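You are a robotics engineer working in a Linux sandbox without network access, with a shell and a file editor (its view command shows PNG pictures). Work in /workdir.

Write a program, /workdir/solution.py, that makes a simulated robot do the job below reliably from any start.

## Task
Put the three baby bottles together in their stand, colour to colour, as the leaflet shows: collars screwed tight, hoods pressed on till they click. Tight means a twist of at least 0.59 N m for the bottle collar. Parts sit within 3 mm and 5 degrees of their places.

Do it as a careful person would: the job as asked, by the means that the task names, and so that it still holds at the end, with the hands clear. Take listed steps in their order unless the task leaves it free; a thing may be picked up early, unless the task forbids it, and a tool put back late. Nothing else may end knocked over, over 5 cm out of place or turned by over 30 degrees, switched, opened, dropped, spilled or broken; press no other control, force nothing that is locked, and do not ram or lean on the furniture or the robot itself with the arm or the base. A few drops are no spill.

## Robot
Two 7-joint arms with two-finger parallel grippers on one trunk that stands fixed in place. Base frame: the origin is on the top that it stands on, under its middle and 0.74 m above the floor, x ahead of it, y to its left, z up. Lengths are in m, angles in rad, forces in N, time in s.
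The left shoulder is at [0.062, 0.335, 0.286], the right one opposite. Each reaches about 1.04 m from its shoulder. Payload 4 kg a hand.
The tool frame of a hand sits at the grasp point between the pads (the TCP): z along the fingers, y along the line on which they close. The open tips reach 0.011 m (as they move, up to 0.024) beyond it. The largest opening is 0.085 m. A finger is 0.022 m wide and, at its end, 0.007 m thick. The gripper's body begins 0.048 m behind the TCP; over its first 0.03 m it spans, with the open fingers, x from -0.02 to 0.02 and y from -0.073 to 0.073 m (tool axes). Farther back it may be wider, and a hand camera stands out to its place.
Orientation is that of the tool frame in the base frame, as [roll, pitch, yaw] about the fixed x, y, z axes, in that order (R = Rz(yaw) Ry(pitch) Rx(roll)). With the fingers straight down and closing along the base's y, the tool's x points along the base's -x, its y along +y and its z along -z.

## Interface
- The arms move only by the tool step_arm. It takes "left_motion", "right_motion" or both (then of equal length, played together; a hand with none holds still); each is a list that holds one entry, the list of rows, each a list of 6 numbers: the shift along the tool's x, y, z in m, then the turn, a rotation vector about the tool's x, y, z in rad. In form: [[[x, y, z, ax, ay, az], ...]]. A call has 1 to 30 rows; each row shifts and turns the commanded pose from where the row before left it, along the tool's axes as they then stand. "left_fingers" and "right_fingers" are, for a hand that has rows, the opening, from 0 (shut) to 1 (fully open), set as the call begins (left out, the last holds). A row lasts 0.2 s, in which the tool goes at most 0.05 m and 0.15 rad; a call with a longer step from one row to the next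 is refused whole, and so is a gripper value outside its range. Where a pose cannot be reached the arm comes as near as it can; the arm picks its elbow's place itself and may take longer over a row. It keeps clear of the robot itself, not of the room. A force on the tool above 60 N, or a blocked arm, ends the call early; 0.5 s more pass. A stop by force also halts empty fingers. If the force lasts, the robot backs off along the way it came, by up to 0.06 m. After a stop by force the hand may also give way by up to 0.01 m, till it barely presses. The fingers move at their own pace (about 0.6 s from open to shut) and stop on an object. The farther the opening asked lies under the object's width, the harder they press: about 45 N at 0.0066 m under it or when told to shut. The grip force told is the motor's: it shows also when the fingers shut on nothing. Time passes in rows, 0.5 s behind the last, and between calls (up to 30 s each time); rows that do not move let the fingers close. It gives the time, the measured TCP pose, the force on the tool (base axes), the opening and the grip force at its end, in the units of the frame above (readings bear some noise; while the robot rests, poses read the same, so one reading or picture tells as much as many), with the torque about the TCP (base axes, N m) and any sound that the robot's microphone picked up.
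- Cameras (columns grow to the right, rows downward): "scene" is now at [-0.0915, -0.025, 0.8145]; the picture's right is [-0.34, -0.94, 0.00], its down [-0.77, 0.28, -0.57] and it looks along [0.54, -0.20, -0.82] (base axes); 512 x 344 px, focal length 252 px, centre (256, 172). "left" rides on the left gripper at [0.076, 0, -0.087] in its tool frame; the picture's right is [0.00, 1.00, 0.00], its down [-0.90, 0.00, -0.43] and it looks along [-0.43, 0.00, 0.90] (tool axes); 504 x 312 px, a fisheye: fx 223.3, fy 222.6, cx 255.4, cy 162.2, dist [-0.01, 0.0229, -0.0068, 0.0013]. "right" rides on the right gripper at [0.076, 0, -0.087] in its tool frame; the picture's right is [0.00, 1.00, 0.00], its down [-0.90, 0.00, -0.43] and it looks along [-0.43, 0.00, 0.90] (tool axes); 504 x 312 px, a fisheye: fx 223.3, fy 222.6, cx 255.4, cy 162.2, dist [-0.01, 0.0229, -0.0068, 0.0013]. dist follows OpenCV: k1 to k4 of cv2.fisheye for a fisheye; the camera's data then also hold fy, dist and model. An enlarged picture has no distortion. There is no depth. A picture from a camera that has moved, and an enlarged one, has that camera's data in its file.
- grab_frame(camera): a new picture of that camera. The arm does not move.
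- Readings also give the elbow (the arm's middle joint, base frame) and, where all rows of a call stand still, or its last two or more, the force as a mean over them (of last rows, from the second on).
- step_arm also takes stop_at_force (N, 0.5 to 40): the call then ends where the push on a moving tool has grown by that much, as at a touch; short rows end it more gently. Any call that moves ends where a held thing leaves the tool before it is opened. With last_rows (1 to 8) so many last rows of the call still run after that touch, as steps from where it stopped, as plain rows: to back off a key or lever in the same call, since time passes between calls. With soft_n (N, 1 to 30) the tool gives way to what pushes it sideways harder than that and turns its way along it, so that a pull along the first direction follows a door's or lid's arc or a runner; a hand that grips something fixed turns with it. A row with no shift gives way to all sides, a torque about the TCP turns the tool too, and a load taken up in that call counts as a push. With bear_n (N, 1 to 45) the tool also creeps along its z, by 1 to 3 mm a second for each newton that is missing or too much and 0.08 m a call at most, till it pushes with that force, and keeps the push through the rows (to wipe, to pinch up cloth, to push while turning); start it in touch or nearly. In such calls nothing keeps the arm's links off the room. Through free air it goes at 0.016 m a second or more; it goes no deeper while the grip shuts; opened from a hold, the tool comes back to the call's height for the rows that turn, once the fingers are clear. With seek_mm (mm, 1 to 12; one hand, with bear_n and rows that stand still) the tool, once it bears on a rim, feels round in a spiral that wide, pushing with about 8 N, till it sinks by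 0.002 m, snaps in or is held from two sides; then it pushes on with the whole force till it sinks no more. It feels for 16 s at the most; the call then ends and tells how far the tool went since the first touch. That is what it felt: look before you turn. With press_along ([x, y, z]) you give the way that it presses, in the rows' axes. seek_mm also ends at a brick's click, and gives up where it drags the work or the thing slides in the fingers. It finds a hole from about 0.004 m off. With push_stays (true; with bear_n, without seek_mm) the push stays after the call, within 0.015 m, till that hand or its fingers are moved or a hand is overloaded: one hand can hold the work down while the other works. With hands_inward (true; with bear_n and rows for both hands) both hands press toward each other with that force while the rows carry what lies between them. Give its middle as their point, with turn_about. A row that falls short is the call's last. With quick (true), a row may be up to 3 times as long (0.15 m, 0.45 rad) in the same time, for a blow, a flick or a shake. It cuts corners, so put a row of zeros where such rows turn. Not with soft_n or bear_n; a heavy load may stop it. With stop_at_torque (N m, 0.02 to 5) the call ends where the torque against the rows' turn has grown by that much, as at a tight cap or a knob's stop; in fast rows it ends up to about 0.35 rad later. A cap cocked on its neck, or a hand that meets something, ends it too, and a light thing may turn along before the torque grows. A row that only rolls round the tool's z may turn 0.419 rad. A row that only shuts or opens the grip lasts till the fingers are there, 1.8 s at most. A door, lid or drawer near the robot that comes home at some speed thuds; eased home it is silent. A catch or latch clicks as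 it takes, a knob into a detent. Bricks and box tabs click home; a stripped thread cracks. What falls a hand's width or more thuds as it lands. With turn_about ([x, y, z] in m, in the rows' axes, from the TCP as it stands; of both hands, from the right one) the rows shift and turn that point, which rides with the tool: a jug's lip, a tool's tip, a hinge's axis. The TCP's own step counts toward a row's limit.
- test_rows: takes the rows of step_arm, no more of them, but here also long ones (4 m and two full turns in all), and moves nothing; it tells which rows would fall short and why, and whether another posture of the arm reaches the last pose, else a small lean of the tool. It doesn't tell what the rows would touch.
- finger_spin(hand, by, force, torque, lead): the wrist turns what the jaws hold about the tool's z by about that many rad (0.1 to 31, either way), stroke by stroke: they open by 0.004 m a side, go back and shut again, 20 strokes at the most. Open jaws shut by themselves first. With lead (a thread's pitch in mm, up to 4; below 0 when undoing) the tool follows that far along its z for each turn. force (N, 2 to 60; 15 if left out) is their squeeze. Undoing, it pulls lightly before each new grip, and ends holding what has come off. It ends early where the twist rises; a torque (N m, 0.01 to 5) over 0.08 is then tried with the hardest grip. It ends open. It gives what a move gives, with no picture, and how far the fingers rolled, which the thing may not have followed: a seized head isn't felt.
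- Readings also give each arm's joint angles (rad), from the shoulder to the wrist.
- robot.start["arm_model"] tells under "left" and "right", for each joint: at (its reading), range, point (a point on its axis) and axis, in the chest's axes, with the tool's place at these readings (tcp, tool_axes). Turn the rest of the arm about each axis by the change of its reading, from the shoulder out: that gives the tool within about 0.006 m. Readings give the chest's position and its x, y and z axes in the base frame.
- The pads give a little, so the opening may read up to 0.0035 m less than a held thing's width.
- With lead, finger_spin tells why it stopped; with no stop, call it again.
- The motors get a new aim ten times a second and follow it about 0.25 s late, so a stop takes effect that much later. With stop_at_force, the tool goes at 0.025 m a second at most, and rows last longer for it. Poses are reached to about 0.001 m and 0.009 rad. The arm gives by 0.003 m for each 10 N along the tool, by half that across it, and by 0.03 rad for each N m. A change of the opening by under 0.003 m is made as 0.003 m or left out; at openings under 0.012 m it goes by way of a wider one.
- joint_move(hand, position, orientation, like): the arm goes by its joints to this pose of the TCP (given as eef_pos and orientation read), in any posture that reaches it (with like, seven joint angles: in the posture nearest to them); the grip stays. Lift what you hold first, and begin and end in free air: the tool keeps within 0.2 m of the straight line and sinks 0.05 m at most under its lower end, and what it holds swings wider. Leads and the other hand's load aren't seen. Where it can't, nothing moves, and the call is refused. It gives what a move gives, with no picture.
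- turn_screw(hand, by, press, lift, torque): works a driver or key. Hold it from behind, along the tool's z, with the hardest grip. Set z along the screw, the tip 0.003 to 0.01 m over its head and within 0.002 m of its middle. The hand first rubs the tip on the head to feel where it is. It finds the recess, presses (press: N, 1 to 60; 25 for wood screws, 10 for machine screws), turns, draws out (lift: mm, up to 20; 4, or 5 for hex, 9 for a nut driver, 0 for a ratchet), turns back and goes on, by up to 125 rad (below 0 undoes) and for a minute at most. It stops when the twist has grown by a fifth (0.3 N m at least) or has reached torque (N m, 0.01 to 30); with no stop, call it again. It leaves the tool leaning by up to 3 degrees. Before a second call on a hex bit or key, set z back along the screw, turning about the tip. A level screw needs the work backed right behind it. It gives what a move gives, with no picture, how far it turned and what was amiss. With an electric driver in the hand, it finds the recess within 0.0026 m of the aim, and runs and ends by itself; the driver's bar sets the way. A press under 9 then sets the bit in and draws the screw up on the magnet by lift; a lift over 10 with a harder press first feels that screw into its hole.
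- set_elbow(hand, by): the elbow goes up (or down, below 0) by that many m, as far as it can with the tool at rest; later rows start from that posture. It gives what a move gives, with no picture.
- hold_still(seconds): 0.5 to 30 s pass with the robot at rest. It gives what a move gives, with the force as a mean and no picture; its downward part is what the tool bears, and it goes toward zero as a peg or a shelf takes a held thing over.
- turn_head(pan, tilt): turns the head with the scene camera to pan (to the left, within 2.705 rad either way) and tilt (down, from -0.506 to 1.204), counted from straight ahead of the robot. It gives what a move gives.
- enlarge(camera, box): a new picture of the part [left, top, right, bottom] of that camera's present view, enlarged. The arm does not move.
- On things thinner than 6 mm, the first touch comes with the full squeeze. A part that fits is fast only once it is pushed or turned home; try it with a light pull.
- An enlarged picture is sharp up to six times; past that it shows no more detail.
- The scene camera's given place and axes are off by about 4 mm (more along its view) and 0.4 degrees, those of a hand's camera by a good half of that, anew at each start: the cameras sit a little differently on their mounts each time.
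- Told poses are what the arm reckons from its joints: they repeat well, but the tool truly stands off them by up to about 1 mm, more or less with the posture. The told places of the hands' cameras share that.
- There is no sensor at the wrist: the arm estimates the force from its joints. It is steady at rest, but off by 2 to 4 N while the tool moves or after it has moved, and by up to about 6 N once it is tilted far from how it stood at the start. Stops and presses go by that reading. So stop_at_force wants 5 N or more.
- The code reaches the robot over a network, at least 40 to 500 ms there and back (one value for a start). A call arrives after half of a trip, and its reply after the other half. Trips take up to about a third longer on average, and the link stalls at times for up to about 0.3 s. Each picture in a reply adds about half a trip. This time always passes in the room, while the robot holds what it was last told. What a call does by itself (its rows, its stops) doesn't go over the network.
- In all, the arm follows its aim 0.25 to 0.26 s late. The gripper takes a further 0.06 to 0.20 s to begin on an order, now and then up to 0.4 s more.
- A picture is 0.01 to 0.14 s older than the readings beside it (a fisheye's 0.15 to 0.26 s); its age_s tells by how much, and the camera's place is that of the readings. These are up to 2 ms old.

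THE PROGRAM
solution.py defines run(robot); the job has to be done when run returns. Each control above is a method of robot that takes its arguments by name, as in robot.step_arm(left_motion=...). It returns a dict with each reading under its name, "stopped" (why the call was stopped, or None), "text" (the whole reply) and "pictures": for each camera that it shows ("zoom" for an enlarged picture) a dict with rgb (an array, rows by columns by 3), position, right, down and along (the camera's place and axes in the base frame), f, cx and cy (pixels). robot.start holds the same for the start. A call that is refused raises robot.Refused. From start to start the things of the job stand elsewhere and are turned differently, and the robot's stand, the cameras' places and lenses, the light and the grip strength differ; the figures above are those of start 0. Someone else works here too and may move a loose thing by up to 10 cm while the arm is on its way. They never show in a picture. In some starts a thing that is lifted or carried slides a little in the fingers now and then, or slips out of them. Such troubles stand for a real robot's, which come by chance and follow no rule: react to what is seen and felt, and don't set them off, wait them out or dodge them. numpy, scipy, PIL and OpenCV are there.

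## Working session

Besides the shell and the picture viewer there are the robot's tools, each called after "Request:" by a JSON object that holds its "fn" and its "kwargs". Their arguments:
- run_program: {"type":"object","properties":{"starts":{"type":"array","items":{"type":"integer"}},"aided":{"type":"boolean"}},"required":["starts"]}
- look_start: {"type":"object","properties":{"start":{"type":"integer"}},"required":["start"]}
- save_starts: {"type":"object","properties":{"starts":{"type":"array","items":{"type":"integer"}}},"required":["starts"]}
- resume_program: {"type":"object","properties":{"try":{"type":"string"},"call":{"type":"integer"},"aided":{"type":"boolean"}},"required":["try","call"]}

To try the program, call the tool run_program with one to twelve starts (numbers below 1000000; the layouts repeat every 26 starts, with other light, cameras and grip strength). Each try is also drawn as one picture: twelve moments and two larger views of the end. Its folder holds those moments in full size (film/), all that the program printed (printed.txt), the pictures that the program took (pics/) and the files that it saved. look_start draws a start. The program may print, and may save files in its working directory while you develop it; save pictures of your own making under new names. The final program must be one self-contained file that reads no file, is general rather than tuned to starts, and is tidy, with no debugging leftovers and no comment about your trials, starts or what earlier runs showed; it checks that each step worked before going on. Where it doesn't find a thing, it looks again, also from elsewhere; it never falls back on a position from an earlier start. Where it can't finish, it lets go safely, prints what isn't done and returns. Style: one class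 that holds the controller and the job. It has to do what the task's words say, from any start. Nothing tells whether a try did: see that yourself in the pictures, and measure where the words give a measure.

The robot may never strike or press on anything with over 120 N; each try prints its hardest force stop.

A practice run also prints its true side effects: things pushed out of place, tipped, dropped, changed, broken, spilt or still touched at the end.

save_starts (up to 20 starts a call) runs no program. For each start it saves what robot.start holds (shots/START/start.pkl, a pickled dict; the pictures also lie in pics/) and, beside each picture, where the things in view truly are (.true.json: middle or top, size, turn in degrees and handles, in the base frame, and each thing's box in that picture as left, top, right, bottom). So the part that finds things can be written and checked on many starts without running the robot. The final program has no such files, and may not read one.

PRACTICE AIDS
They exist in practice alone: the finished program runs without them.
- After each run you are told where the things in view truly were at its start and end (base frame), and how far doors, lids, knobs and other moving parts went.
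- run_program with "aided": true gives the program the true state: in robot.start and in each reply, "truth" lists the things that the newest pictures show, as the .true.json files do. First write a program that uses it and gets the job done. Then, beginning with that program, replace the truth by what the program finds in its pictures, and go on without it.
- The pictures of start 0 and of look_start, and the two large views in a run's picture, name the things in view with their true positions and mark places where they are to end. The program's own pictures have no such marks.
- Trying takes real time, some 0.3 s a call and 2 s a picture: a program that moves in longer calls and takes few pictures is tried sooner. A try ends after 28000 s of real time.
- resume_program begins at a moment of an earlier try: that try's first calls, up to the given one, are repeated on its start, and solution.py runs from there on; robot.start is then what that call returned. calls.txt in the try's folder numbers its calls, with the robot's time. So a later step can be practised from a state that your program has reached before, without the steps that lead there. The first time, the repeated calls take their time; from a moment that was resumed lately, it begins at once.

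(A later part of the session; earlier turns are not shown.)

```bash
cd /workdir && sed -n 800,1160p job.py
```

```text
    def route(self, point, yaw, tilt, opening):
        """The poses on the way to a pose, along the shortest of a family of arcs around the shoulder that keeps clear."""
        hand, shoulder = self.hand, self.shoulders[self.hand]
        start, goal = (np.array([np.linalg.norm((p - shoulder)[:2]), self.bearing(hand, p), p[2],
                                 wrap(a - self.bearing(hand, p)), b]) for p, a, b in (self.stance(), (point, yaw, tilt)))
        share = np.linspace(0, 1, 31)
        paths = []
        for lift, swing, rising in product((0, .04, .08, .14, .22), (0, .06, -.06, .14, -.14), (0, .2)):
            across = np.clip((share - rising) / (1 - 2 * rising), 0, 1)
            path = start + (goal - start) * across[:, None]
            path[:, 0] += swing * np.sin(np.pi * across)
            top = max(start[2], goal[2]) + lift
            path[:, 2] = (np.interp(share, [0, rising, 1 - rising, 1], [start[2], top, top, goal[2]]) if rising
                          else path[:, 2] + lift * np.sin(np.pi * share) ** .5)
            paths.append(path)

        def unfold(path):
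            r, bearing, z, roll, lean = np.moveaxis(path, -1, 0)
            return shoulder * [1, 1, 0] + level(bearing) * r[..., None] + UP * z[..., None], bearing + roll, lean

        points, yaws, tilts = unfold(np.array(paths))
        reach, gap = self.leeway(hand, points, yaws, tilts, max(opening or 0, self.opening()), carrying=True)
        beats = np.maximum(np.linalg.norm(np.diff(points, axis=1), axis=-1) / .04,
                           np.hypot(np.diff(yaws), np.diff(tilts)) / .13)
        harm = sum(np.maximum(np.minimum(m[:, [0, -1]].min(1) - .002, floor) - m.min(1), 0) for m, floor in ((gap, .008), (reach, 0)))
        cost = beats.sum(1) + 8 * (beats * np.maximum(1 - gap[:, 1:] / .035, 0) ** 2).sum(1) + 1e4 * harm
        best = cost.argmin()
        if harm[best] > .012:
            return None
        clock = np.r_[0, np.cumsum(beats[best] + 1e-6)]
        ticks = np.linspace(0, clock[-1], int(clock[-1]) + 2)[1:-1]
        points, yaws, tilts = unfold(np.stack([np.interp(ticks, clock, column) for column in paths[best].T], -1))
        return list(zip(points, frames(yaws, tilts)))

    def travel(self, point, yaw, tilt, opening=None, within=.004):
        """Goes to a pose without touching anything, if need be by way of the ready pose."""
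        way = self.route(point, yaw, tilt, opening)
        if way is None and self.go_ready():
            way = self.route(point, yaw, tilt, opening)
        if way is None:
            raise RuntimeError('there is no clear way for the arm')
        self.glide(point, frames(yaw, tilt), opening, way, within)

    def go_ready(self):
        point, yaw = self.posture(self.hand, READY)[0], self.homes[self.hand]
        way = self.route(point, yaw, 0., None)
        if way is not None:
            self.glide(point, frames(yaw, 0.), via=way, within=np.inf)
        return way is not None

    def posture(self, hand, angles):
        """The TCP, the tool axes and all joint angles of a posture that faces the way the arm first did."""
        model = self.models[hand]
        angles = [self.homes[hand] * model['axis'][0][2], *angles]
        point, axes = np.array(model['tcp']), np.array(model['tool_axes']).T
        for i in reversed(range(7)):
            turn = turned(unit(np.array(model['axis'][i])) * (angles[i] - model['at'][i]))
            point, axes = model['point'][i] + turn @ (point - model['point'][i]), turn @ axes
        return point + self.chest, axes, angles

    def fold(self, hand, angles):
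        point, axes, angles = self.posture(hand, angles)
        self.call('joint_move', hand=hand, position=point.tolist(), like=[float(a) for a in angles],
                  orientation=Rotation.from_matrix(axes).as_euler('xyz').tolist())

    def park(self):
        if self.hand:
            if not self.go_ready():
                self.rise(max(.38 - self.pose()[0][2], .01))
                self.fold(self.hand, READY)
            self.fold(self.hand, PARKED)
            self.hand = None

    def bring_out(self, hand):
        if hand != self.hand:
            self.park()
            self.fold(hand, READY)
            self.hand = hand

    def rise(self, by):
        self.glide(self.pose()[0] + by * UP, within=np.inf)

    def lower(self, by):
        """Goes straight down until something is touched, by that much at most."""
        point, axes = self.pose()
        return self.play(self.rows_through([(point - by * UP, axes)], .01) + [STILL], stop_at_force=7)

    def bear(self, force, count, shift=0 * UP, turn=0 * UP, about=None, **options):
        """Presses down while that many rows share a shift and a turn about a point, given in base axes."""
        point, axes = self.pose()
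        rows = [[*(shift @ turned(turn * i / count) @ axes / count), *(turn @ axes / count)] for i in range(count)]
        if about is not None:
            options['turn_about'] = ((about - point) @ axes).tolist()
        return self.play(rows, bear_n=force, press_along=(-UP @ axes).tolist(), **options)

    def ease(self):
        self.bear(5, 4)

    # ------------------------------------------------------------ looking

    def camera_at(self, point, axes):
        lens = self.lenses[self.hand]
        return {**lens, 'position': point + axes @ lens['position'], **{k: axes @ lens[k] for k in ('right', 'down', 'along')}}

    def picture(self, box):
        """An enlarged picture of the working hand's camera, with the camera's true place."""
        view = dict(self.call('enlarge', camera=self.hand, box=[int(v) for v in box])['pictures']['zoom'])
        shift, turn = np.split(self.mount_errors.get(self.hand, np.zeros(6)), 2)
        point, axes = self.pose()
        camera = self.camera_at(point, axes)
        view.update({k: turned(axes @ turn) @ camera[k] for k in ('right', 'down', 'along')})
        view['position'] = camera['position'] + axes @ shift
        return view

    def close_up(self, things, margin):
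        camera = self.camera_at(*self.pose())
        pixels = np.concatenate([project(camera, rims(t)).reshape(-1, 2) for t in things])
        margin *= camera['f'] / np.linalg.norm(things[-1].foot - camera['position'])
        limits = np.array(camera['rgb'].shape[1::-1])
        return self.picture([*np.clip(pixels.min(0) - margin, 0, limits - 40), *np.clip(pixels.max(0) + margin, 40, limits)])

    def in_hand(self, point, axes):
        return solid(self.held.kind, self.held.colour, point + axes @ self.held.foot, axes @ self.held.axis)

    def hiding(self, target, point, axes, opening, held=True):
        """Blocks that cover, from a hand pose, whatever may hide the target or be taken for it."""
        blocks = [point + block @ axes.T for block in finger_blocks(opening)]
        eye = self.camera_at(point, axes)['position']
        others = [self.in_hand(point, axes)] if self.held and held else []
        for thing in self.loose() + [t for c in self.holes for t in self.stack(c) + [solid('ring', c, self.holes[c])]]:
            in_front = np.linalg.norm(middle_of(thing) - eye) < np.linalg.norm(target.foot - eye)
            itself = held and apart(thing, target) < .03
            if not itself and (thing.colour == target.colour or in_front and thing.kind != 'ring'):
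                others.append(thing)
        for thing in others:
            outline = [(r + .003, z + .003 * np.sign(z - .005)) for r, z in OUTLINES[thing.kind]]
            blocks.append(circles(outline, thing.foot, thing.axis))
        return blocks

    def viewpoint(self, things, hover, yaw, tilt, opening):
        """The place near the hover point from which the hand's camera sees the topmost of these things best."""
        top, axes = things[-1], frames(yaw, tilt)
        shifts = np.array(list(product((0, .02, -.02, .04, -.04, .065, -.065, .09, -.09, .12, -.12), (0, .06, -.06), (0, .03, .07, .11))))
        points = hover + shifts @ np.array([level(yaw), level(yaw + np.pi / 2), UP])
        reach, gap = self.leeway(self.hand, points, np.full(len(points), yaw), np.full(len(points), tilt), opening, carrying=True)
        costs = 6 * np.linalg.norm(shifts, axis=1) + 100 * np.maximum(.012 - gap, 0) + 300 * np.maximum(.002 - reach, 0)
        best = (np.inf, hover)
        for cost, point in sorted(zip(costs, points), key=lambda pair: pair[0]):
            if cost >= best[0]:
                break
            camera = self.camera_at(point, axes)
            sight = unit(middle_of(top) - camera['position'])
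            drawn = silhouette(np.zeros(camera['rgb'].shape[:2], np.uint8), lambda p: project(camera, p),
                               camera['position'], [top], top.colour)
            free = np.pad(np.ones(np.array(drawn.shape) - 60, np.uint8), 30)
            for block in self.hiding(top, point, axes, opening):
                paint(free, project(camera, block), 0)
            cost += 4 * (1 - (drawn * free).sum() / (drawn.sum() + 1)) + 2 * max(np.arccos(min(sight @ camera['along'], 1)) - .35, 0)
            if top.kind == 'bottle':
                cost += 8 * max(.45 - np.arccos(min(abs(sight @ top.axis), 1)), 0)
                cost += 3 * (1 - sample(camera, free, circles(NECK[:1], top.foot, top.axis))[0].mean())
            if cost < best[0]:
                best = (cost, point)
        return best[1]

    def locate(self, things):
        """Looks closely at a part, or at a ring with what stands in it, and fits where they stand."""
        top = things[-1]
        loose = len(things) == 1 and top.kind != 'ring'
        margin = .05 if loose and (top.kind, top.colour) in self.fallen else .022
        view = self.close_up([t for t in things if t.colour == top.colour], margin)
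        hidden = self.hiding(top, *self.pose(), self.opening())
        with_ring = len(things) > 1 and things[0].colour == top.colour

        def model(x):
            return [solid(t.kind, t.colour, [*(x[2:] if with_ring and t.kind == 'ring' else x[:2]), t.foot[2]], t.axis)
                    for t in things]

        rough = match(view, top.colour, lambda x: model(np.r_[x, x]), top.foot[:2], hidden, 64, (6., 3., 1.2))
        fits = [match(view, top.colour, model, np.tile(rough.x, 1 + with_ring), hidden, blurs=(2.5, 1.2))]
        if with_ring and top.kind == 'bottle':
            fits[0].things[-1].foot[:2] = fits[0].x[2:]
        if loose and (top.kind, top.colour) in self.fallen:
            middle, fits = middle_of(fits[0].things[0]), []
            for z in (0, STAND[2]):
                spot = np.r_[on_level(view, project(view, middle), middle[2] - rims(top)[..., 2].min() + z)[:2], z]
                if z == 0 or self.from_stand(spot) < .01:
                    fits.append(match(view, top.colour, lambda x: [solid(top.kind, top.colour, [*x, z])], spot[:2], hidden))
                    fits += tipped_fits(view, top.kind, top.colour, spot, hidden, 128)
        for fit in fits:
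            fit.eye, fit.sharpness = view['position'], 1.
            if top.kind != 'ring':
                traced, fit.sharpness = trace(view, fit.things[-1], np.eye(3)[:2], hidden)
                if top.kind in CLEAR and upright(traced) and fit.sharpness > CLEAR[top.kind]:
                    fit.things[-1] = traced
            fit.good = fit.score > .5 and fit.score + fit.sharpness / 2 > .85
        return max(fits, key=lambda f: f.score + f.sharpness / 3 + .01 * (f.things[-1].axis @ top.axis > .9))

    def inspect(self, things, hover, yaw, tilt, opening=None):
        """Goes to see these things from near a hover point, and gives their fit."""
        self.travel(self.viewpoint(things, hover, yaw, tilt, opening or self.opening()), yaw, tilt, opening)
        return self.locate(things)

    def calibrate(self):
        """Finds how the hand's camera truly sits, by viewing one thing with the wrist turned several ways."""
        targets = [[p] for p in self.loose() if p.kind != 'bottle' and (p.kind, p.colour) not in self.fallen]
        targets += [self.pile(c) for c in self.holes if self.fitted[c][-1:] != ['bottle'] and c not in self.unsure]
        choices = []
        for things, tilt in product(targets, (0., .4, -.35)):
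            top, poses = things[-1], []
            for (back, rise), roll in product(((-.005, .07), (.06, .09)), np.linspace(-2.2, 2.2, 9)):
                yaw = self.bearing(self.hand, top.foot) + roll
                poses.append((top.foot + UP * (height(top.kind) + rise) - (back + .1 * tilt) * level(yaw), yaw))
            points, yaws = map(np.array, zip(*poses))
            reach, gap = self.leeway(self.hand, points, yaws, np.full(len(yaws), tilt), .085)
            usable = ((reach > .005) & (gap > .015)).reshape(2, -1)
            worth = usable.sum() - 8 * abs(tilt) + 2 * (top.kind in ('ring', 'collar')) + 4 * self.setbacks * self.dice.random()
            if usable.any(1).all():
                rounds = [np.flatnonzero(row) + len(row) * i for i, row in enumerate(usable)]
                picks = {i for r in rounds for i in r[np.round(np.linspace(0, len(r) - 1, 3)).astype(int)]}
                choices.append((worth, things, tilt, [poses[i] for i in sorted(picks, key=lambda i: (i % 9, i))]))
        if not choices:
            raise RuntimeError('there is nothing in reach to check the camera on')
        _, things, tilt, poses = max(choices, key=lambda c: c[0])
        system, sides = [np.c_[np.diag([.1] * 3 + [.05] * 3), np.zeros((6, 2))]], [np.zeros(6)]
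        for point, yaw in poses:
            self.travel(point, yaw, tilt, .085)
            fit = self.locate(things)
            if not fit.good:
                self.lost(things[-1])
            things, axes = fit.things, self.pose()[1]
            if fit.shown > .8:
                sight = middle_of(things[-1]) - fit.eye
                onto_level = np.c_[np.eye(2), -sight[:2] / sight[2]] @ axes
                system.append(np.c_[onto_level, onto_level @ np.cross(np.eye(3), sight @ axes).T, -np.eye(2)])
                sides.append(-things[-1].foot[:2])
        system, sides = np.vstack(system), np.concatenate(sides)
        errors = np.linalg.lstsq(system, sides, rcond=None)[0]
        if len(sides) < 12 or abs(system @ errors - sides)[6:].max() > .001 + .0003 * self.setbacks:
            raise RuntimeError('the views for checking the camera disagree')
        self.mount_errors[self.hand] = errors[:6]

    def gauge(self):
        """Follows how far the held part has slid between the pads since it was first seen there."""
        if self.held.kind == 'bottle':
            return
        point, axes = self.pose()
        was = self.in_hand(point, axes)
        fit = match(self.close_up([was], .014), was.colour, lambda x: [solid(was.kind, was.colour, was.foot + x * was.axis, was.axis)],
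                    [0], self.hiding(was, point, axes, self.opening(), held=False))
        if fit.score > .6:
            first = vars(self.held).setdefault('seen_at', fit.x[0])
            self.held.foot += (fit.x[0] - first) * self.held.axis

    def survey(self, pan):
        """Looks over the table with the scene camera."""
        self.park()
        self.call('turn_head', pan=float(np.clip(pan, -2.7, 2.7)), tilt=1.05)
        whole = self.call('grab_frame', camera='scene')['pictures']['scene']
        size = np.tile(whole['rgb'].shape[1::-1], 2)
        boxes = [(size * [x, y, x + .4, y + .4]).astype(int).tolist() for x, y in product((0, .3, .6), repeat=2)]
        views = [dict(self.call('enlarge', camera='scene', box=box)['pictures']['zoom']) for box in boxes]
        if self.leaflet is None:
            sure = [t for view in views for t in sightings(view, self.wanted()) if t.kind in ('collar', 'hood', 'ring')]
            spots = self.places or [t.foot for t in sorted(sure, key=lambda t: -t.score)[:12]]
            if spots:
                pose, score = find_leaflet(whole, np.median(spots, axis=0))
                self.leaflet = pose if score > .7 else None
        if self.holes and self.setbacks:
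            self.follow_stand(whole)
        for view in views:
            self.note(view)

    def note(self, view, hidden=()):
        """Keeps what a picture shows of loose parts."""
        hidden = list(hidden) + [rims(t) for c in self.holes for t in self.stack(c)]
        if self.leaflet is not None:
            hidden += [sheet_points(self.leaflet, np.array([a, a + .25] * 2), np.array([0, 0, 1, 1.])) for a in np.arange(4) / 4]
        self.seen += sightings(view, self.wanted(), self.fallen, hidden)
        if not self.holes:
            self.find_stand()

    def look_from(self, hand, bearing, far, tilt):
        """Looks over the table with a hand's camera, if the arm can get there."""
        point = self.shoulders[hand] * [1, 1, 0] + far * level(bearing) + .42 * UP
        reach, gap = self.leeway(hand, point, np.array(bearing), np.array(tilt), .085)
        if reach > 0 and gap > .01:
            self.bring_out(hand)
            way = self.route(point, bearing, tilt, .085)
            if way is not None:
                self.glide(point, frames(bearing, tilt), .085, way, within=np.inf)
                point, axes = self.pose()
                size = np.tile(self.lenses[hand]['rgb'].shape[1::-1], 2)
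                for x, y in product((.1, .45), (0, .33)):
                    view = self.picture(size * [x, y, x + .45, y + .5])
                    self.note(view, [point + block @ axes.T for block in finger_blocks(self.opening())])

    def looks(self):
        """Looks over the table from one place after another."""
        self.survey(self.first_pan)
        for side in (.8, -.8):
            if self.leaflet is None and not self.places:
                self.survey(self.first_pan + side)
        yield
        known = [t.foot for t in self.loose()] + list(self.holes.values())
        middle = np.median(known, axis=0) if known else np.zeros(3)
        for hand in sorted(HANDS, key=lambda h: np.linalg.norm(self.shoulders[h] - middle)):
            for side, (far, tilt) in product((0, .7, -.7), ((.33, .05), (.45, .5))):
                yield self.look_from(hand, self.bearing(hand, middle) + side + .2 * self.setbacks * self.dice.normal(), far, tilt)
        for side in (.8, -.8):
            yield self.survey(self.first_pan + side)

    def search(self):
        """Finds the stand and the loose parts anew."""
        self.seen = []
        if self.setbacks > 2 and not any(self.fitted.values()):
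            self.holes = {}
        for _ in self.looks():
            if self.all_found():
                break
            if self.setbacks:
                found = [(p.kind, p.colour) for p in self.loose()]
                self.fallen |= {key for key in self.wanted() if found.count(key) < self.wanted().count(key)}
        if not self.holes:
            raise RuntimeError('the stand is not to be seen')
        self.places = self.places or [p.foot for p in self.loose() if upright(p)] + [self.stand()[0] * [1, 1, 0]]

    def lost(self, thing):
        self.phantoms.append(thing)
        if self.setbacks:
            self.fallen.add((thing.kind, thing.colour))
        raise RuntimeError(f'the {thing.colour} {thing.kind} is not where it had been seen')

    # ------------------------------------------------------------ handling parts

    def confirm(self, part, yaw, tilt):
        """Looks closely at a loose part, and gives it as it truly stands or lies, if that is about as expected."""
        hover = grip_point(part, yaw, tilt) + UP * (.09 if part.kind == 'bottle' else .07)
        fit = self.inspect([part], hover, yaw, tilt, GRIPS[part.kind].around)
        found = fit.things[0]
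        if not fit.good or fit.shown < .5 or apart(found, part) > .06:
            self.lost(part)
        self.forget(part)
        self.remember(found)
        return found if np.linalg.norm(middle_of(found) - middle_of(part)) < .02 and found.axis @ part.axis > .97 else None

    def grasp(self, part, yaw, tilt, spare=0.):
        """Shuts the fingers on a part, and tells from how high they came; spare is how far off its place and width may be."""
        grip, point = part.grip, grip_point(part, yaw, tilt)
        over = rims(part)[..., 2].max() + .012 + spare - (point + frames(yaw, tilt)[:, 2] * tip_reach(grip.width))[2]
        rises = np.r_[0, over + np.arange(0, .13, .02)]
        gaps = self.leeway(self.hand, point + rises[:, None] * UP, yaw + 0 * rises, tilt + 0 * rises, grip.around, part)[1]
        if gaps[0] < -grip.brush - .002:
            raise RuntimeError(f'there is no room for the fingers at the {part.kind}')
        over = rises[1 + np.argmax(gaps[1:] > .002)]
        self.travel(point + over * UP, yaw, tilt, grip.around + spare, within=.002)
        self.glide(point, frames(yaw, tilt), within=.001, stop_at_force=12)
        self.play([STILL] * 2, grip.shut)
        if not self.gripping() or abs(self.opening() - grip.width) > .005 + spare:
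            self.play([STILL], grip.around + spare)
```

```bash
cd /workdir && sed -n 1160,1506p job.py
```

```text
            self.play([STILL], grip.around + spare)
            raise RuntimeError(f'the fingers missed the {part.kind}')
        point, axes = self.pose()
        self.held = solid(part.kind, part.colour, (part.foot - point) @ axes, part.axis @ axes)
        self.held.foot[1] = -grip.fallen * self.held.axis[1]
        self.held.place = (middle_of(part) * [1, 1, 0], yaw, tilt)
        self.forget(part)
        return over

    def held_foot(self):
        if not self.gripping():
            raise RuntimeError(f'the {self.held.kind} has slipped out')
        return self.in_hand(*self.pose()).foot

    def let_go(self):
        self.play([STILL], max(self.opening(), GRIPS[self.held.kind].width) + .012)
        self.held = None

    def set_down(self):
        """Sets the held part down at its place on the table."""
        spot, yaw, tilt = self.held.place
        part = self.in_hand(0 * UP, frames(yaw, tilt))
        self.travel(spot - middle_of(part) * [1, 1, 0] + UP * (.05 - rims(part)[..., 2].min()), yaw, tilt)
        self.lower(.052)
        self.held_foot()
        self.let_go()
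        lean = min((0, LYING[part.kind], np.pi), key=lambda lean: abs(np.arccos(np.clip(part.axis[2], -1, 1)) - lean))
        self.remember(resting(part.kind, part.colour, spot, lean, heading_of(part)))
        self.fallen.add((part.kind, part.colour))
        self.rise(.08)

    def set_aside(self, part, seat):
        """Moves a part that lies, sits askew or is out of one arm's range to where it can be taken the usual way."""
        plan = self.plan_aside(part, seat)
        if plan.cost == np.inf and part.score < CERTAIN:
            self.phantoms.append(part)
            plan = self.plan(*[solid('crown', None, [*middle_of(part)[:2], .16])] * 2)
            self.work_with(plan)
            self.confirm(part, plan.take, plan.tilt)
            self.phantoms.pop()
            return
        if plan.cost == np.inf:
            plan = self.plan_rescue(part)
        if plan.cost == np.inf:
            self.phantoms.append(part)
            raise RuntimeError(f'there is no way to take the {part.kind}')
        self.work_with(plan)
        found = self.confirm(part, plan.take, plan.tilt) if part.foot[2] < .06 else part
        if found:
            found.grip = plan.grip
            over = self.grasp(found, plan.take + np.cross(part.axis, found.axis)[2], plan.tilt, plan.spare)
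            self.held.place = plan.place
            self.rise(max(over, .06))
            self.set_down()

    def align(self, spot):
        """Brings the held part right above a spot."""
        for _ in range(6):
            miss = (spot - self.held_foot()) * [1, 1, 0]
            if np.linalg.norm(miss) < .0005:
                break
            self.play([[*(miss @ self.pose()[1]), 0, 0, 0], STILL, STILL])

    def view_hole(self, colour, hover, yaw, tilt, opening=None):
        """Looks at a hole and gives the fit of what should be there; follows the stand if it has shifted."""
        fit = self.inspect(self.pile(colour), hover, yaw, tilt, opening)
        shift = (fit.things[0].foot - self.holes[colour]) * [1, 1, 0]
        if fit.good and (fit.things[-1].kind != 'teat' or colour not in self.unsure):
            all_off = not self.centres or colour in self.centres and np.linalg.norm(shift) > .008
            for c in self.holes if all_off else [colour]:
                self.holes[c] = self.holes[c] + shift
        return fit

    def aim_at_hole(self, colour, hover, yaw, tilt, opening=None):
        """Looks at a hole and gives the foot of the topmost thing there."""
        fit = self.view_hole(colour, hover, yaw, tilt, opening)
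        if not fit.good:
            self.doubt(colour)
            raise RuntimeError(f'the {colour} place in the stand looks wrong')
        self.centres[colour] = fit.things[-1].foot
        return self.centres[colour].copy()

    def doubt(self, colour):
        self.centres.pop(colour, None)
        if self.fitted[colour]:
            self.unsure.add(colour)

    def review(self, colour, hover, yaw, tilt):
        """Checks that the topmost part at a hole sits in its place; one that doesn't counts as loose again."""
        fit = self.view_hole(colour, hover, yaw, tilt)
        expected, known = self.stack(colour)[-1], self.centres.get(colour)
        expected.foot[:2] = expected.foot[:2] if known is None else known[:2]
        self.unsure.discard(colour)
        miss = apart(fit.things[-1], expected)
        fixed = (expected.kind, colour) in self.fast or expected.kind == 'collar' and self.turned[colour]
        if fixed or fit.good and miss < (.006 if expected.kind == 'hood' else .004) + .003 * (known is None):
            return
        self.fitted[colour].pop()
        self.fallen.add((expected.kind, expected.colour))
        if fit.score < .58 or miss > .025:
            self.doubt(colour)
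            raise RuntimeError(f'the {expected.kind} is not in the {colour} place')
        self.remember(fit.things[-1])

    def put(self, colour, yaw, tilt):
        """Sets the held part in its place at the hole of this colour."""
        kind, axes = self.held.kind, frames(yaw, tilt)
        top, rim, slack = {'bottle': (.045, .034, .015), 'teat': (.118, .115, .003),
                           'collar': (.15, .118, .004), 'hood': (.15, .122, .004)}[kind]
        for attempt in range(6):
            hover = np.r_[self.holes[colour][:2], max(top + .03, .135)] - axes @ self.held.foot
            spot = self.aim_at_hole(colour, hover, yaw, tilt) * [1, 1, 0] + .0017 * (attempt > 1) * level(yaw + attempt * np.pi / 2)
            self.held_foot()
            self.gauge()
            over = spot - axes @ self.held.foot
            self.glide(over + (top + .012) * UP, axes, via=[(np.r_[over[:2], self.pose()[0][2]], axes)], within=.002, step=.02)
            self.glide(over + (rim + .007) * UP, axes, step=.02, stop_at_force=12)
            self.align(spot)
            self.sounds = ''
            self.lower(self.held_foot()[2] - RESTS[kind] + .003)
            if self.held_foot()[2] < RESTS[kind] + slack:
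                break
            self.rise(top + .025 - self.held_foot()[2])
        else:
            self.doubt(colour)
            raise RuntimeError(f'the {kind} does not go in')
        if kind == 'hood':
            self.press_home(colour, 26)
        self.let_go()
        self.fitted[colour].append(kind)
        self.unsure.add(colour)
        self.rise(.075)
        self.review(colour, self.pose()[0], yaw, tilt)

    def press_home(self, colour, force):
        self.bear(force, 10)
        self.ease()
        if 'snap' in self.sounds or 'click' in self.sounds:
            self.fast.add(('hood', colour))

    def snap(self, colour):
        """Presses on the top of a hood with the shut fingers until it clicks."""
        crown = solid('crown', colour, self.stack(colour)[-1].foot + height('hood') * UP)
        plan = self.plan(crown, crown)
        self.work_with(plan)
        self.aim_at_hole(colour, grip_point(crown, plan.take, plan.tilt) + .04 * UP, plan.take, plan.tilt, .06)
        crown.foot[:2] = self.centres[colour][:2]
        point = grip_point(crown, plan.take, plan.tilt)
        self.travel(point + .04 * UP, plan.take, plan.tilt, 0., within=.002)
        self.sounds = ''
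        self.lower(.046)
        self.press_home(colour, 45)
        if self.setbacks and -.009 < self.pose()[0][2] - point[2] < -.004:
            self.fast.add(('hood', colour))
        self.rise(.05)
        if ('hood', colour) not in self.fast:
            self.doubt(colour)
            raise RuntimeError('the hood does not click')

    def regrip(self, foot, yaw, tilt):
        """Turns the open fingers around a collar on its bottle to this yaw, and shuts them."""
        here, bearing = self.stance()[1], self.bearing(self.hand, foot)
        yaws = bearing + np.linspace(wrap(here - bearing), wrap(yaw - bearing), 12)[1:]
        poses = [(screw_point(foot, y, tilt), frames(y, tilt)) for y in yaws]
        self.glide(*poses[-1], via=poses[:-1], within=.0015)
        self.play([STILL] * 2, GRIPS['collar'].shut)
        if abs(self.opening() - GRIPS['collar'].width) > .003:
            raise RuntimeError('the fingers missed the collar')

    def run_down(self, colour, foot, plan, most):
        """Turns a collar by that much at most, pressing on it so that the bottle stays still, until it meets its seat."""
        span, stops = plan.first - plan.last, 0
        while most > 0 and stops < 2:
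            self.regrip(foot, plan.first, plan.tilt)
            self.bear(24, 4)
            stopped = self.bear(24, int(span / .14) + 1, turn=-span * UP, about=foot, stop_at_torque=.22)
            if not stopped:
                self.ease()
            self.play([STILL], .058)
            turn = (plan.first - self.stance()[1] + .1) % (2 * np.pi)
            self.turned[colour] += turn
            foot[2] = self.stack(colour)[-1].foot[2]
            stops = 1 + stops * (turn < .7) if stopped and foot[2] < SEATS['collar'] + .002 else 0
            most -= max(turn, .5)

    def tighten(self, foot, plan, press, torque):
        """Leans the bottle until it wedges in its hole and can't spin, and twists the collar; tells if it bore the torque."""
        middle, line = self.stand()
        way = line if (middle - foot) @ line > 0 else -line
        yaw = min(np.linspace(plan.last + .55, plan.first, 20), key=lambda y: abs(level(y - .2) @ line))
        self.regrip(foot, yaw, plan.tilt)
        collar = (foot - self.pose()[0]) @ self.pose()[1]
        lean, idle, pushed = np.radians(7) * np.cross(UP, way), self.force(), 0.
        self.bear(press, 4)
        self.bear(press, 6, turn=lean, about=np.r_[foot[:2], .02])
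        while not pushed or (idle - self.force()) @ way < .42 * press and pushed < .016:
            self.bear(press, 2, shift=.002 * way)
            pushed += .002
        point, axes = self.pose()
        stopped = self.bear(press, 17, shift=.004 * way, turn=-.5 * turned(lean) @ UP, about=point + axes @ collar,
                            stop_at_torque=torque)
        tight = 'torque' in (stopped or '') and self.pose()[0][2] > point[2] - .003
        if not stopped:
            self.bear(press, 4, shift=-(pushed + .004) * way)
            self.ease()
        self.play([STILL], .056)
        self.glide(screw_point(foot, self.stance()[1], plan.tilt), frames(self.stance()[1], plan.tilt), within=.005)
        return tight

    def screw(self, colour):
        """Screws a collar down until it has borne well over the torque asked for, twice if it can."""
        plan = self.plan_strokes(colour)
        self.work_with(plan)
        hover = screw_point(self.stack(colour)[-1].foot, plan.first, plan.tilt) + .075 * UP
        foot = self.aim_at_hole(colour, hover, plan.first, plan.tilt, .058)
        point = screw_point(foot, plan.first, plan.tilt)
        self.travel(point + .055 * UP, plan.first, plan.tilt)
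        self.glide(point, frames(plan.first, plan.tilt), within=.002, stop_at_force=12)
        proofs = 0
        del self.centres[colour]
        for most, press, torque in ((12, 26, .95), (0, 28, .92), (3, 28, .9), (0, 30, .85), (3, 30, .82), (0, 32, .8)):
            self.run_down(colour, foot, plan, 0 if proofs else most)
            proofs += self.tighten(foot, plan, press, torque)
            if proofs:
                self.fast.add(('collar', colour))
            if proofs == 2:
                break
        self.rise(.075)
        if not proofs:
            raise RuntimeError('the collar did not get tight')

    # ------------------------------------------------------------ the job

    def work_with(self, plan):
        if plan.cost == np.inf:
            raise RuntimeError('no arm can get there')
        self.bring_out(plan.hand)
        if plan.hand not in self.mount_errors:
            self.calibrate()

    def fit_next(self, kind):
        """Fits the part of this kind that is easiest to get at, or makes a difficult one easier."""
        empty = [c for c in COLOURS if kind not in self.fitted[c]]
        choices = [(part, c) for part in self.loose() for c in empty if part.kind == kind and part.colour in (c, 'amber')]
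        if not choices:
            # It may have slipped into its place.
            for colour in empty:
                self.fitted[colour].append(kind)
                self.unsure.add(colour)
            return
        awkward = [(part, c) for part, c in choices
                   if not upright(part) or min(apart(part, self.seat(kind, hole)) for hole in COLOURS) < .03]
        plans = [] if awkward else [(self.plan(part, self.seat(kind, c)), part, c) for part, c in choices]
        plan, part, colour = min(plans or [(Thing(cost=np.inf), *awkward[0])], key=lambda p: p[0].cost)
        if plan.cost == np.inf:
            return self.set_aside(part, self.seat(kind, colour))
        self.work_with(plan)
        part = self.confirm(part, plan.take, plan.tilt)
        if part:
            self.grasp(part, plan.take, plan.tilt)
            self.gauge()
            self.rise(.085 if kind == 'bottle' else .06)
            self.put(colour, plan.give, plan.tilt)

    def advance(self):
        """Does the next step of the leaflet."""
        if self.unsure:
            colour = min(self.unsure)
            top = self.stack(colour)[-1]
            plan = self.plan(top, top)
            self.work_with(plan)
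            return self.review(colour, grip_point(top, plan.take, plan.tilt) + .075 * UP, plan.take, plan.tilt)
        for kind in KINDS:
            for colour in COLOURS:
                if kind in ('collar', 'hood') and kind in self.fitted[colour] and (kind, colour) not in self.fast:
                    return self.screw(colour) if kind == 'collar' else self.snap(colour)
            if any(kind not in parts for parts in self.fitted.values()):
                return self.fit_next(kind)

    def undone(self):
        """What is still to be done, in words."""
        words = []
        for kind, colour in product(KINDS, COLOURS):
            if kind not in self.fitted[colour]:
                words.append(f'the {colour} bottle is not in the stand' if kind == 'bottle' else
                             f'the {colour} bottle has no {kind}')
            elif colour in self.unsure and kind == self.fitted[colour][-1]:
                words.append(f'the {kind} at the {colour} place is not checked')
            elif kind in ('collar', 'hood') and (kind, colour) not in self.fast:
                words.append(f"the {colour} {kind} is not {'tight' if kind == 'collar' else 'clicked on'}")
        return words

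    def clear_away(self):
        """Frees the working hand and parks both arms."""
        if self.held and self.gripping():
            try:
                self.rise(max(.17 - self.held_foot()[2], .01))
                self.set_down()
            except (RuntimeError, self.robot.Refused):
                if self.held and self.gripping():
                    self.lower(self.held_foot()[2])
        if self.held:
            part, self.held = self.in_hand(*self.pose()), None
            self.fallen.add((part.kind, part.colour))
            for colour, parts in self.fitted.items():
                if part.kind not in parts and part.colour in (colour, 'amber') and apart(part, self.seat(part.kind, colour)) < .035:
                    parts.append(part.kind)
                    self.unsure.add(colour)
        if self.hand:
            if self.gripping():
                self.play([STILL], self.opening() + .012)
            self.rise(max(.23 - self.pose()[0][2], .01))
            self.park()
        for hand in self.unparked:
            self.hand = hand
            self.rise(max(.36 - self.pose()[0][2], .01))
        self.hand = None
        while self.unparked:
            self.fold(self.unparked[0], READY)
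            self.fold(self.unparked[0], PARKED)
            self.unparked.pop(0)

    def run(self):
        patience, lookout = 120, True
        while self.undone() and patience > 0 and self.setbacks < 9:
            try:
                if lookout:
                    self.clear_away()
                    self.search()
                    lookout = False
                left = len(self.undone())
                self.advance()
                if len(self.undone()) < left:
                    self.setbacks = 0
                patience -= 1
            except (RuntimeError, self.robot.Refused) as trouble:
                print(f'Beginning the step anew: {trouble}.')
                self.setbacks, patience, lookout = self.setbacks + 1, patience - 3, True
        try:
            self.clear_away()
        except (RuntimeError, self.robot.Refused) as trouble:
            print(f'The arms could not be parked: {trouble}.')
        print('Not done: ' + '; '.join(self.undone()) + '.' if self.undone() else 'All three bottles are put together.')


def run(robot):
    BottleAssembler(robot).run()
```

```bash
cd /workdir && cat dev/t_elbow.py && cat dev/wrap.py && cat dev/build.py && ls runs | tail -30
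```

```text
import sys,glob; sys.path.insert(0,'/workdir')
from job import *
rows=[]
for f in glob.glob('/workdir/runs/03[3-9]*/elbow.txt'):
    for l in open(f):
        w=l.split()
        if w[1]!='s': continue
        a=np.array(w[3:],float); sh,p,R,el=a[:3],a[3:6],a[6:15].reshape(3,3),a[15:18]
        wrist=p-HAND*R[:,2]; line=unit(wrist-sh); up=unit(UP-line*line[2]); lat=np.cross(up,line)
        e=el-sh; sw=np.arctan2(e@lat,e@up); rad=np.hypot(e@lat,e@up)
        yaw=np.arctan2(R[0,1],-R[1,1]); roll=wrap(yaw-np.arctan2(*(p-sh)[1::-1]))
        rows.append((R[:,2]@lat,sw,rad*np.sin(sw),roll,w[2]=='left'))
A=np.array(rows,float); print(len(A))
for lo in np.arange(-.8,.8,.2):
    m=(A[:,0]>=lo-.1)&(A[:,0]<lo+.1)
    if m.any(): print('lean %.1f n%d swing'%(lo,m.sum()),np.round(np.percentile(A[m,1],[0,5,50,95,100]),2),'mm',np.round(1e3*np.percentile(A[m,2],[0,5,50,95,100])))
for lo in np.arange(-3,3.1,1):
    m=(abs(A[:,3]-lo)<.5)&(abs(A[:,0])<.05)
    if m.any(): print('roll %.0f n%d swing'%(lo,m.sum()),np.round(np.percentile(A[m,1],[0,5,50,95,100]),2))
"""dev wrapper: logs everything to log.txt, compares with truth, saves fits, injects faults"""
import sys,pickle,time,traceback,os
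sys.path.insert(0,'/workdir')
import job
from job import *
from inject import INJECT
np.set_printoptions(precision=4,suppress=True,linewidth=200)
N={'bottle':'baby bottle','teat':'bottle teat','dome':'bottle teat','collar':'bottle collar','hood':'bottle hood','ring':'bottle stand'}
def mm(v,d=1): return '('+' '.join('%.*f'%(d,x*1000) for x in np.ravel(v))+')'
def ff(v,d=0): return '('+' '.join('%.*f'%(d,x) for x in np.ravel(v))+')'
LAST={}
def bare(t): return Thing(**{**vars(t),'grip':None})
_match=job.match
def match_(view,colour,model,start,hidden=(),*a,**k):
    r=_match(view,colour,model,start,hidden,*a,**k); LAST.update(view=view,hidden=hidden,fit=r,score=r.score); return r
job.match=match_
def desc(t): return '%s %s%s'%(t.colour[0],t.kind,mm(middle_of(t)[:2],0))+('' if upright(t) else ' lean%d h%d'%(np.degrees(np.arccos(t.axis[2])),np.degrees(heading_of(t))))
class Dev(job.BottleAssembler):
    def __init__(s,robot):
        s.f=open('log.txt','w'); s.n=0; s.truth=robot.start.get('truth') or []; s.aided=bool(s.truth); s.k=0; s.t0=time.time(); s.notes=[]
        s.inj=list(INJECT.get(int(os.getcwd().split('start')[-1].split('_')[0]),[]))
        if robot.start['t']>0:
            now=robot.start; n=os.getcwd().split('start')[-1].split('_')[0]
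            super().__init__(Thing(start=pickle.load(open('/workdir/shots/%s/start.pkl'%n,'rb')))); s.robot=robot; s.now.update(now); s.inj=[]
            st=RESUME[int(n)]; s.unparked=[]; s.hand=st['hand']; s.holes={c:np.array([*h,34])/1e3 for c,h in st['holes'].items()}
            s.fitted={c:list(KINDS[:k]) for c,k in st['fitted'].items()}; s.fallen=set(st['fallen']); s.setbacks=1; s.stop=st.get('stop')
            s.fast={(k,c) for c in COLOURS for k in s.fitted[c][2:]}; s.turned={c:12.*(len(s.fitted[c])>2) for c in COLOURS}
            s.places=[np.array([*p,0]) for p in st['places']]
        else: super().__init__(robot)
    def log(s,*a): print(*a,file=s.f,flush=True)
    def due(s,*key):
        for i in s.inj:
            if i[:len(key)]==key: s.inj.remove(i); s.log('== INJECT',i); return i
    def call(s,name,**k):
        s.n+=1
        r=super().call(name,**k)
        if r.get('truth'): s.truth=r['truth']
        h=s.hand or k.get('hand')
        if name in('step_arm','joint_move') and h:
            o=' '.join('%s=%.3g'%(a.split('_')[-1][:4] if a!='bear_n' else 'bear',b*(85 if 'fing' in a else 1)) for a,b in k.items() if isinstance(b,(int,float)))
            rows=k.get(h+'_motion',[[]])[0]
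            extra=[l[:90] for l in r['text'].split('\n') if not l.startswith(('t:','left_','right_','chest','head','stops so')) and 'joints allow' not in l and l.strip()]
            p,R=s.pose(h)
            with open('elbow.txt','a') as g: print(s.n,name[0],h,*np.round(np.r_[s.shoulders[h],p,R.ravel(),r[h+'_elbow'],r[h+'_joint angles']],4),file=g)
            s.log('  #%d %s%d %s p%s y%.2f t%.2f F%s T%s w%.1f g%.0f'%(s.n,name[0]+h[0],len(rows),o,mm(p),np.arctan2(R[0,1],-R[1,1]),np.arctan2(R[2,0],-R[2,2]),ff(r[h+'_wrist_force']),ff(r[h+'_ft_torque'],2),r[h+'_gripper_width']*1000,r[h+'_finger_force']),*extra)
        return r
    def true(s,kind,xy):
        T=[t for t in s.truth if t['name']==N[kind]]
        if not T or not s.aided: return None
        if kind=='ring':
            t=T[0]; T=[dict(t,centre=np.array(t['centre'])+k*.0825*level(np.radians(t['yaw']))) for k in(-1,0,1)]
        return min(T,key=lambda t:np.linalg.norm(np.array(t['centre'][:2])-xy[:2]))
    def show(s,tag,things,score,shown,extra='',was=None):
        top=things[-1]; t=s.true(top.kind,middle_of(top)); view=LAST['view']
        s.log('  FIT%d@%d %s %s s%.2f v%.2f'%(s.k,s.n,tag,desc(top),score,shown),'' if t is None else 'err%s dz%.1f tilt%s'%(mm(middle_of(top)[:2]-t['centre'][:2]),(top.foot[2]-t['foot_top_z'][0])*1000,t['tilt']),extra)
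        v={k:view[k] for k in('position','right','down','along','f','cx','cy')}; v['png']=cv2.imencode('.jpg',view['rgb'],[1,97,cv2.IMWRITE_JPEG_SAMPLING_FACTOR,cv2.IMWRITE_JPEG_SAMPLING_FACTOR_444])[1]
        with open('fits.pkl','ab') as f: pickle.dump(dict(tag=tag,n=s.n,i=s.k,view=v,hidden=LAST['hidden'],things=[bare(t) for t in things],score=score,shown=shown,truth=s.truth,pose=s.pose(),cal=s.hand in s.mount_errors,was=was and bare(was),opening=s.opening()),f)
        s.k+=1
    def locate(s,things):
        fit=super().locate(things); s.show('loc',fit.things,fit.score,fit.shown,'e%.2f'%fit.sharpness); return fit
    def gauge(s):
        if s.held.kind=='bottle': return
        lifted=hasattr(s.held,'seen_at'); was=s.in_hand(*s.pose()); super().gauge(); now=s.in_hand(*s.pose()); d=now.foot-was.foot
        s.show('slid' if lifted else 'took',[now],LAST['score'],LAST['fit'].shown,'d'+mm(d)+' x'+mm(LAST['fit'].x),was)
        if lifted and abs(d[2])>.0025: s.notes.append('%s slid %.0f'%(was.kind,d[2]*1000))
    def calibrate(s):
        s.log('== calibrate',s.hand)
        try: super().calibrate()
        finally: s.log('  mount',mm(s.mount_errors.get(s.hand,np.zeros(1))))
    def state(s,xy,r=.04):
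        if s.aided: s.log('  TRUE',' '.join('%s%s y%d t%d z%s;'%(t['name'].split()[-1],mm(t['centre'][:2],0),t['yaw'],t['tilt'],t['foot_top_z'][0]) for t in s.truth if np.linalg.norm(np.array(t['centre'][:2])-xy[:2])<r or 'stand' in t['name']))
    def search(s):
        super().search(); s.log('== search',s.all_found(),'leaflet',s.leaflet,'holes',{c:mm(h[:2],0) for c,h in s.holes.items()})
        s.log('    ','; '.join('%s %.2f %s'%(desc(p),p.score,(lambda t:'' if t is None else 'e%.0f'%(np.linalg.norm(middle_of(p)[:2]-t['centre'][:2])*1000))(s.true(p.kind,middle_of(p)))) for p in s.loose()))
    def rel(s,foot):
        if not s.aided: return s.log('  REL')
        s.call('enlarge',camera=s.hand,box=[150,60,350,260]); a,b=s.true('collar',foot),s.true('bottle',foot)
        s.log('  REL',a and b and (a['yaw']-b['yaw'])%360,'bottle',b and b['yaw'])
    def tighten(s,foot,plan,press,torque):
        s.rel(foot); s.log('== tighten',press,'tilt %.2f'%plan.tilt); r=super().tighten(foot,plan,press,torque); s.log('  tight',r); s.rel(foot)
        s.proofs+='+' if r else '-'
        return r
    def screw(s,colour):
        s.proofs=''; s.log('== screw',colour)
        try: super().screw(colour)
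        finally: s.notes.append(s.proofs)
    def view_hole(s,colour,*a,**k):
        try: return super().view_hole(colour,*a,**k)
        finally: s.state(s.holes[colour],.03)
    def put(s,colour,yaw,tilt):
        s.log('== put',s.held.kind,colour,'%.2f %.2f'%(yaw,tilt)); kind=s.held.kind
        i=s.due('drop',kind)
        if i: s.rise(i[2]); s.play([STILL]*3,GRIPS[kind].width+.006)
        i=s.due('lay',kind)
        if i:
            spot,y,t=s.held.place; s.held.place=(spot,y,t+i[2]); s.set_down(); raise RuntimeError('laid')
        i=s.due('stand',kind)
        if i: s.holes={c:h+i[2] for c,h in s.holes.items()}
        s.off=s.due('off',kind)
        return super().put(colour,yaw,tilt)
    def slip(s):
        s.play([STILL]*3,GRIPS[s.held.kind].width+.006); raise RuntimeError('injected slip')
    def aim_at_hole(s,colour,hover,yaw,tilt,opening=None):
        r=super().aim_at_hole(colour,hover,yaw,tilt,opening)
        i=s.held and s.due('pocket',s.held.kind)
        if i:
            mid,line=s.stand(); way=line if (mid-r)@line>-.01 else -line; side=np.cross(line,UP); side*=np.sign(side@(s.shoulders[s.hand]-mid))*np.sign(i[3])
            s.glide(s.pose()[0]+(r+way*i[2]+side*abs(i[3])-s.held_foot())*[1,1,0]); p=s.pose()[0]; y,t=s.stance()[1:]
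            dz=np.arange(0,.2,.005); g=s.leeway(s.hand,p-dz[:,None]*UP,y+0*dz,t+0*dz,s.opening()+.008,carrying=True)[1]
            s.lower(dz[max(np.argmax(g<.002)-1,1)]); s.play([STILL]*3,GRIPS[s.held.kind].width+.006); s.rise(.1); raise RuntimeError('injected')
        i=s.held and s.due('slip',s.held.kind)
        if i:
            s.glide(s.pose()[0]+(r-s.held_foot())*[1,1,0]+i[2]*level(yaw+i[3])); s.slip()
        return r
    def align(s,spot):
        super().align(spot)
        if getattr(s,'off',None):
            o,s.off=s.off,None; s.glide(s.pose()[0]+o[2]*level(s.stance()[1]),within=.002); s.play([STILL]*2,GRIPS[s.held.kind].width+.008)
    def undone(s):
        stop=getattr(s,'stop',None) or STOP.get(int(os.getcwd().split('start')[-1].split('_')[0]))
        return [] if stop and not s.unsure and not s.inj and all(stop in f for f in s.fitted.values()) else super().undone()
    def plan_rescue(s,part):
        p=super().plan_rescue(part); s.notes.append('rescue'); s.log('== rescue plan %.1f'%p.cost,*([mm([p.grip.width,p.grip.shift],0),'turn%.1f tilt%.2f'%(p.grip.turn,p.tilt)] if p.cost<1e9 else [])); return p
    def advance(s):
        try: return super().advance()
        except Exception as e:
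            s.log('== recover',repr(e)); s.notes.append('%s@%d'%(str(e)[:24],s.n)); raise
    def run(s):
        try: super().run()
        except BaseException:
            s.log(traceback.format_exc()); print(traceback.format_exc()[-300:])
        finally: print('real %.0fs'%(time.time()-s.t0),s.notes)
def logged(name):
    def f(s,*a,**k):
        s.log('==',name,*[desc(x) if hasattr(x,'foot') else np.round(x,2) if isinstance(x,float) else x for x in a if not isinstance(x,np.ndarray)])
        return getattr(job.BottleAssembler,name)(s,*a,**k)
    setattr(Dev,name,f)
for n in ('confirm','snap','survey','look_from','set_down','set_aside','review','go_ready'): logged(n)
def run(robot): Dev(robot).run()
"""self-contained logging build of job.py as solution.py"""
import re
j=open('/workdir/job.py').read(); w=open('/workdir/dev/wrap.py').read(); i=open('/workdir/dev/inject.py').read()
w=w.replace("sys.path.insert(0,'/workdir')\nimport job\nfrom job import *\nfrom inject import INJECT\n",i).replace('job.match=match_','match=match_').replace('job.','')
open('/workdir/solution.py','w').write(j+'\n\n'+w)
import os; os.system("sed -i \"s/print(f'Beginning the step anew: {trouble}.')/pass/\" /workdir/solution.py")
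031_start245
031_start246
031_start247
031_start249
031_start251
031_start252
032_start201
032_start202
033_start313
033_start315
033_start317
033_start318
033_start319
033_start320
033_start322
033_start326
033_start328
033_start331
033_start332
033_start333
035_start332
036_start332
037_start401
037_start402
037_start403
037_start404
038_start411
038_start412
038_start413
038_start414
```

```bash
cd /workdir && python dev/t_elbow.py; grep -n "recover\|blocked\|force" runs/037_start404/log.txt | cut -c1-260 | head -12; grep -n "recover" runs/032_start201/log.txt runs/025_start98/log.txt | cut -c1-220 | head -14
```

```text
9163
lean -0.8 n26 swing [0.1  0.11 0.33 1.04 1.04] mm [ 27.  29.  91. 239. 240.]
lean -0.6 n26 swing [-0.2  -0.15  0.18  0.52  0.52] mm [-59. -47.  46. 136. 137.]
lean -0.4 n87 swing [-0.47 -0.45  0.23  0.54  1.19] mm [-130. -127.   59.  109.  276.]
lean -0.2 n345 swing [-0.85 -0.39  0.02  0.3   0.4 ] mm [-142.  -86.    6.   47.  102.]
lean -0.0 n8096 swing [-1.1  -0.58 -0.07  0.26  1.28] mm [-255. -128.  -17.   56.  207.]
lean 0.2 n488 swing [-0.7  -0.38 -0.15  0.23  0.91] mm [-143.  -60.  -23.   60.  245.]
lean 0.4 n50 swing [-0.78 -0.77 -0.44  0.35  1.16] mm [-140. -139.  -78.   19.   47.]
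lean 0.6 n40 swing [-1.2  -1.2  -0.35  0.1   0.1 ] mm [-181. -142.  -94.   15.   16.]
roll -3 n65 swing [-0.94  0.02  0.13  0.53  0.57]
roll -2 n260 swing [-0.32 -0.13  0.15  0.57  1.28]
roll -1 n521 swing [-0.67 -0.24  0.03  0.73  1.25]
roll 0 n4394 swing [-0.83 -0.58 -0.05  0.17  0.87]
roll 1 n1198 swing [-0.91 -0.48 -0.1   0.13  1.05]
roll 2 n854 swing [-1.1  -0.85 -0.26 -0.02  0.95]
roll 3 n14 swing [-0.98 -0.97 -0.64  0.    0.  ]
43:== recover RuntimeError('injected')
87:== recover RuntimeError('injected')
111:  #111 sr7 forc=7 p(625.4 -323.9 40.2) y-0.97 t0.00 F(0 -1 1) T(0.31 0.09 -0.02) w49.3 g37 stopped in row 7 (right hand): the force on the tool changed by as much as was asked; the 
125:  #122 sr7 forc=7 p(454.6 -254.4 69.0) y0.33 t-0.78 F(-3 0 2) T(0.18 -0.54 0.21) w50.0 g33 stopped in row 7 (right hand): the force on the tool changed by as much as was asked; the 
212:== recover RuntimeError('injected')
238:  #221 sr12 forc=7 p(538.7 -113.4 94.8) y0.42 t0.00 F(0 -1 1) T(0.27 0.07 0.01) w23.2 g37 stopped in row 11 (right hand): the force on the tool changed by as much as was asked; the
241:== recover RuntimeError('injected')
286:== recover RuntimeError('the amber teat is not where it had been seen')
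334:== recover RuntimeError('the fingers missed the teat')
401:== recover RuntimeError('there is no way to take the teat')
450:== recover RuntimeError('there is no way to take the teat')
495:== recover RuntimeError('the teat is not in the green place')
runs/032_start201/log.txt:102:== recover RuntimeError('injected slip')
runs/032_start201/log.txt:116:== recover RuntimeError('the teat is not in the pink place')
runs/032_start201/log.txt:248:== recover RuntimeError('injected slip')
runs/032_start201/log.txt:262:== recover RuntimeError('the collar is not in the pink place')
runs/032_start201/log.txt:280:== recover RuntimeError('there is no way to take the collar')
runs/032_start201/log.txt:294:== recover RuntimeError('there is no way to take the collar')
runs/032_start201/log.txt:599:== recover RuntimeError('the collar is not in the pink place')
runs/032_start201/log.txt:647:== recover RuntimeError('the collar is not in the pink place')
runs/032_start201/log.txt:695:== recover RuntimeError('the collar is not in the pink place')
runs/032_start201/log.txt:736:== recover RuntimeError('a move was stopped: stopped in row 27 (left hand): the arm was blocked (upper arm on something outside); the commanded pose is now the measured one')
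runs/032_start201/log.txt:780:== recover RuntimeError('the collar is not in the pink place')
runs/032_start201/log.txt:942:== recover RuntimeError('injected slip')
runs/032_start201/log.txt:956:== recover RuntimeError('the hood is not in the pink place')
runs/025_start98/log.txt:23:== recover RuntimeError('the pink collar is not where it had been seen')
```

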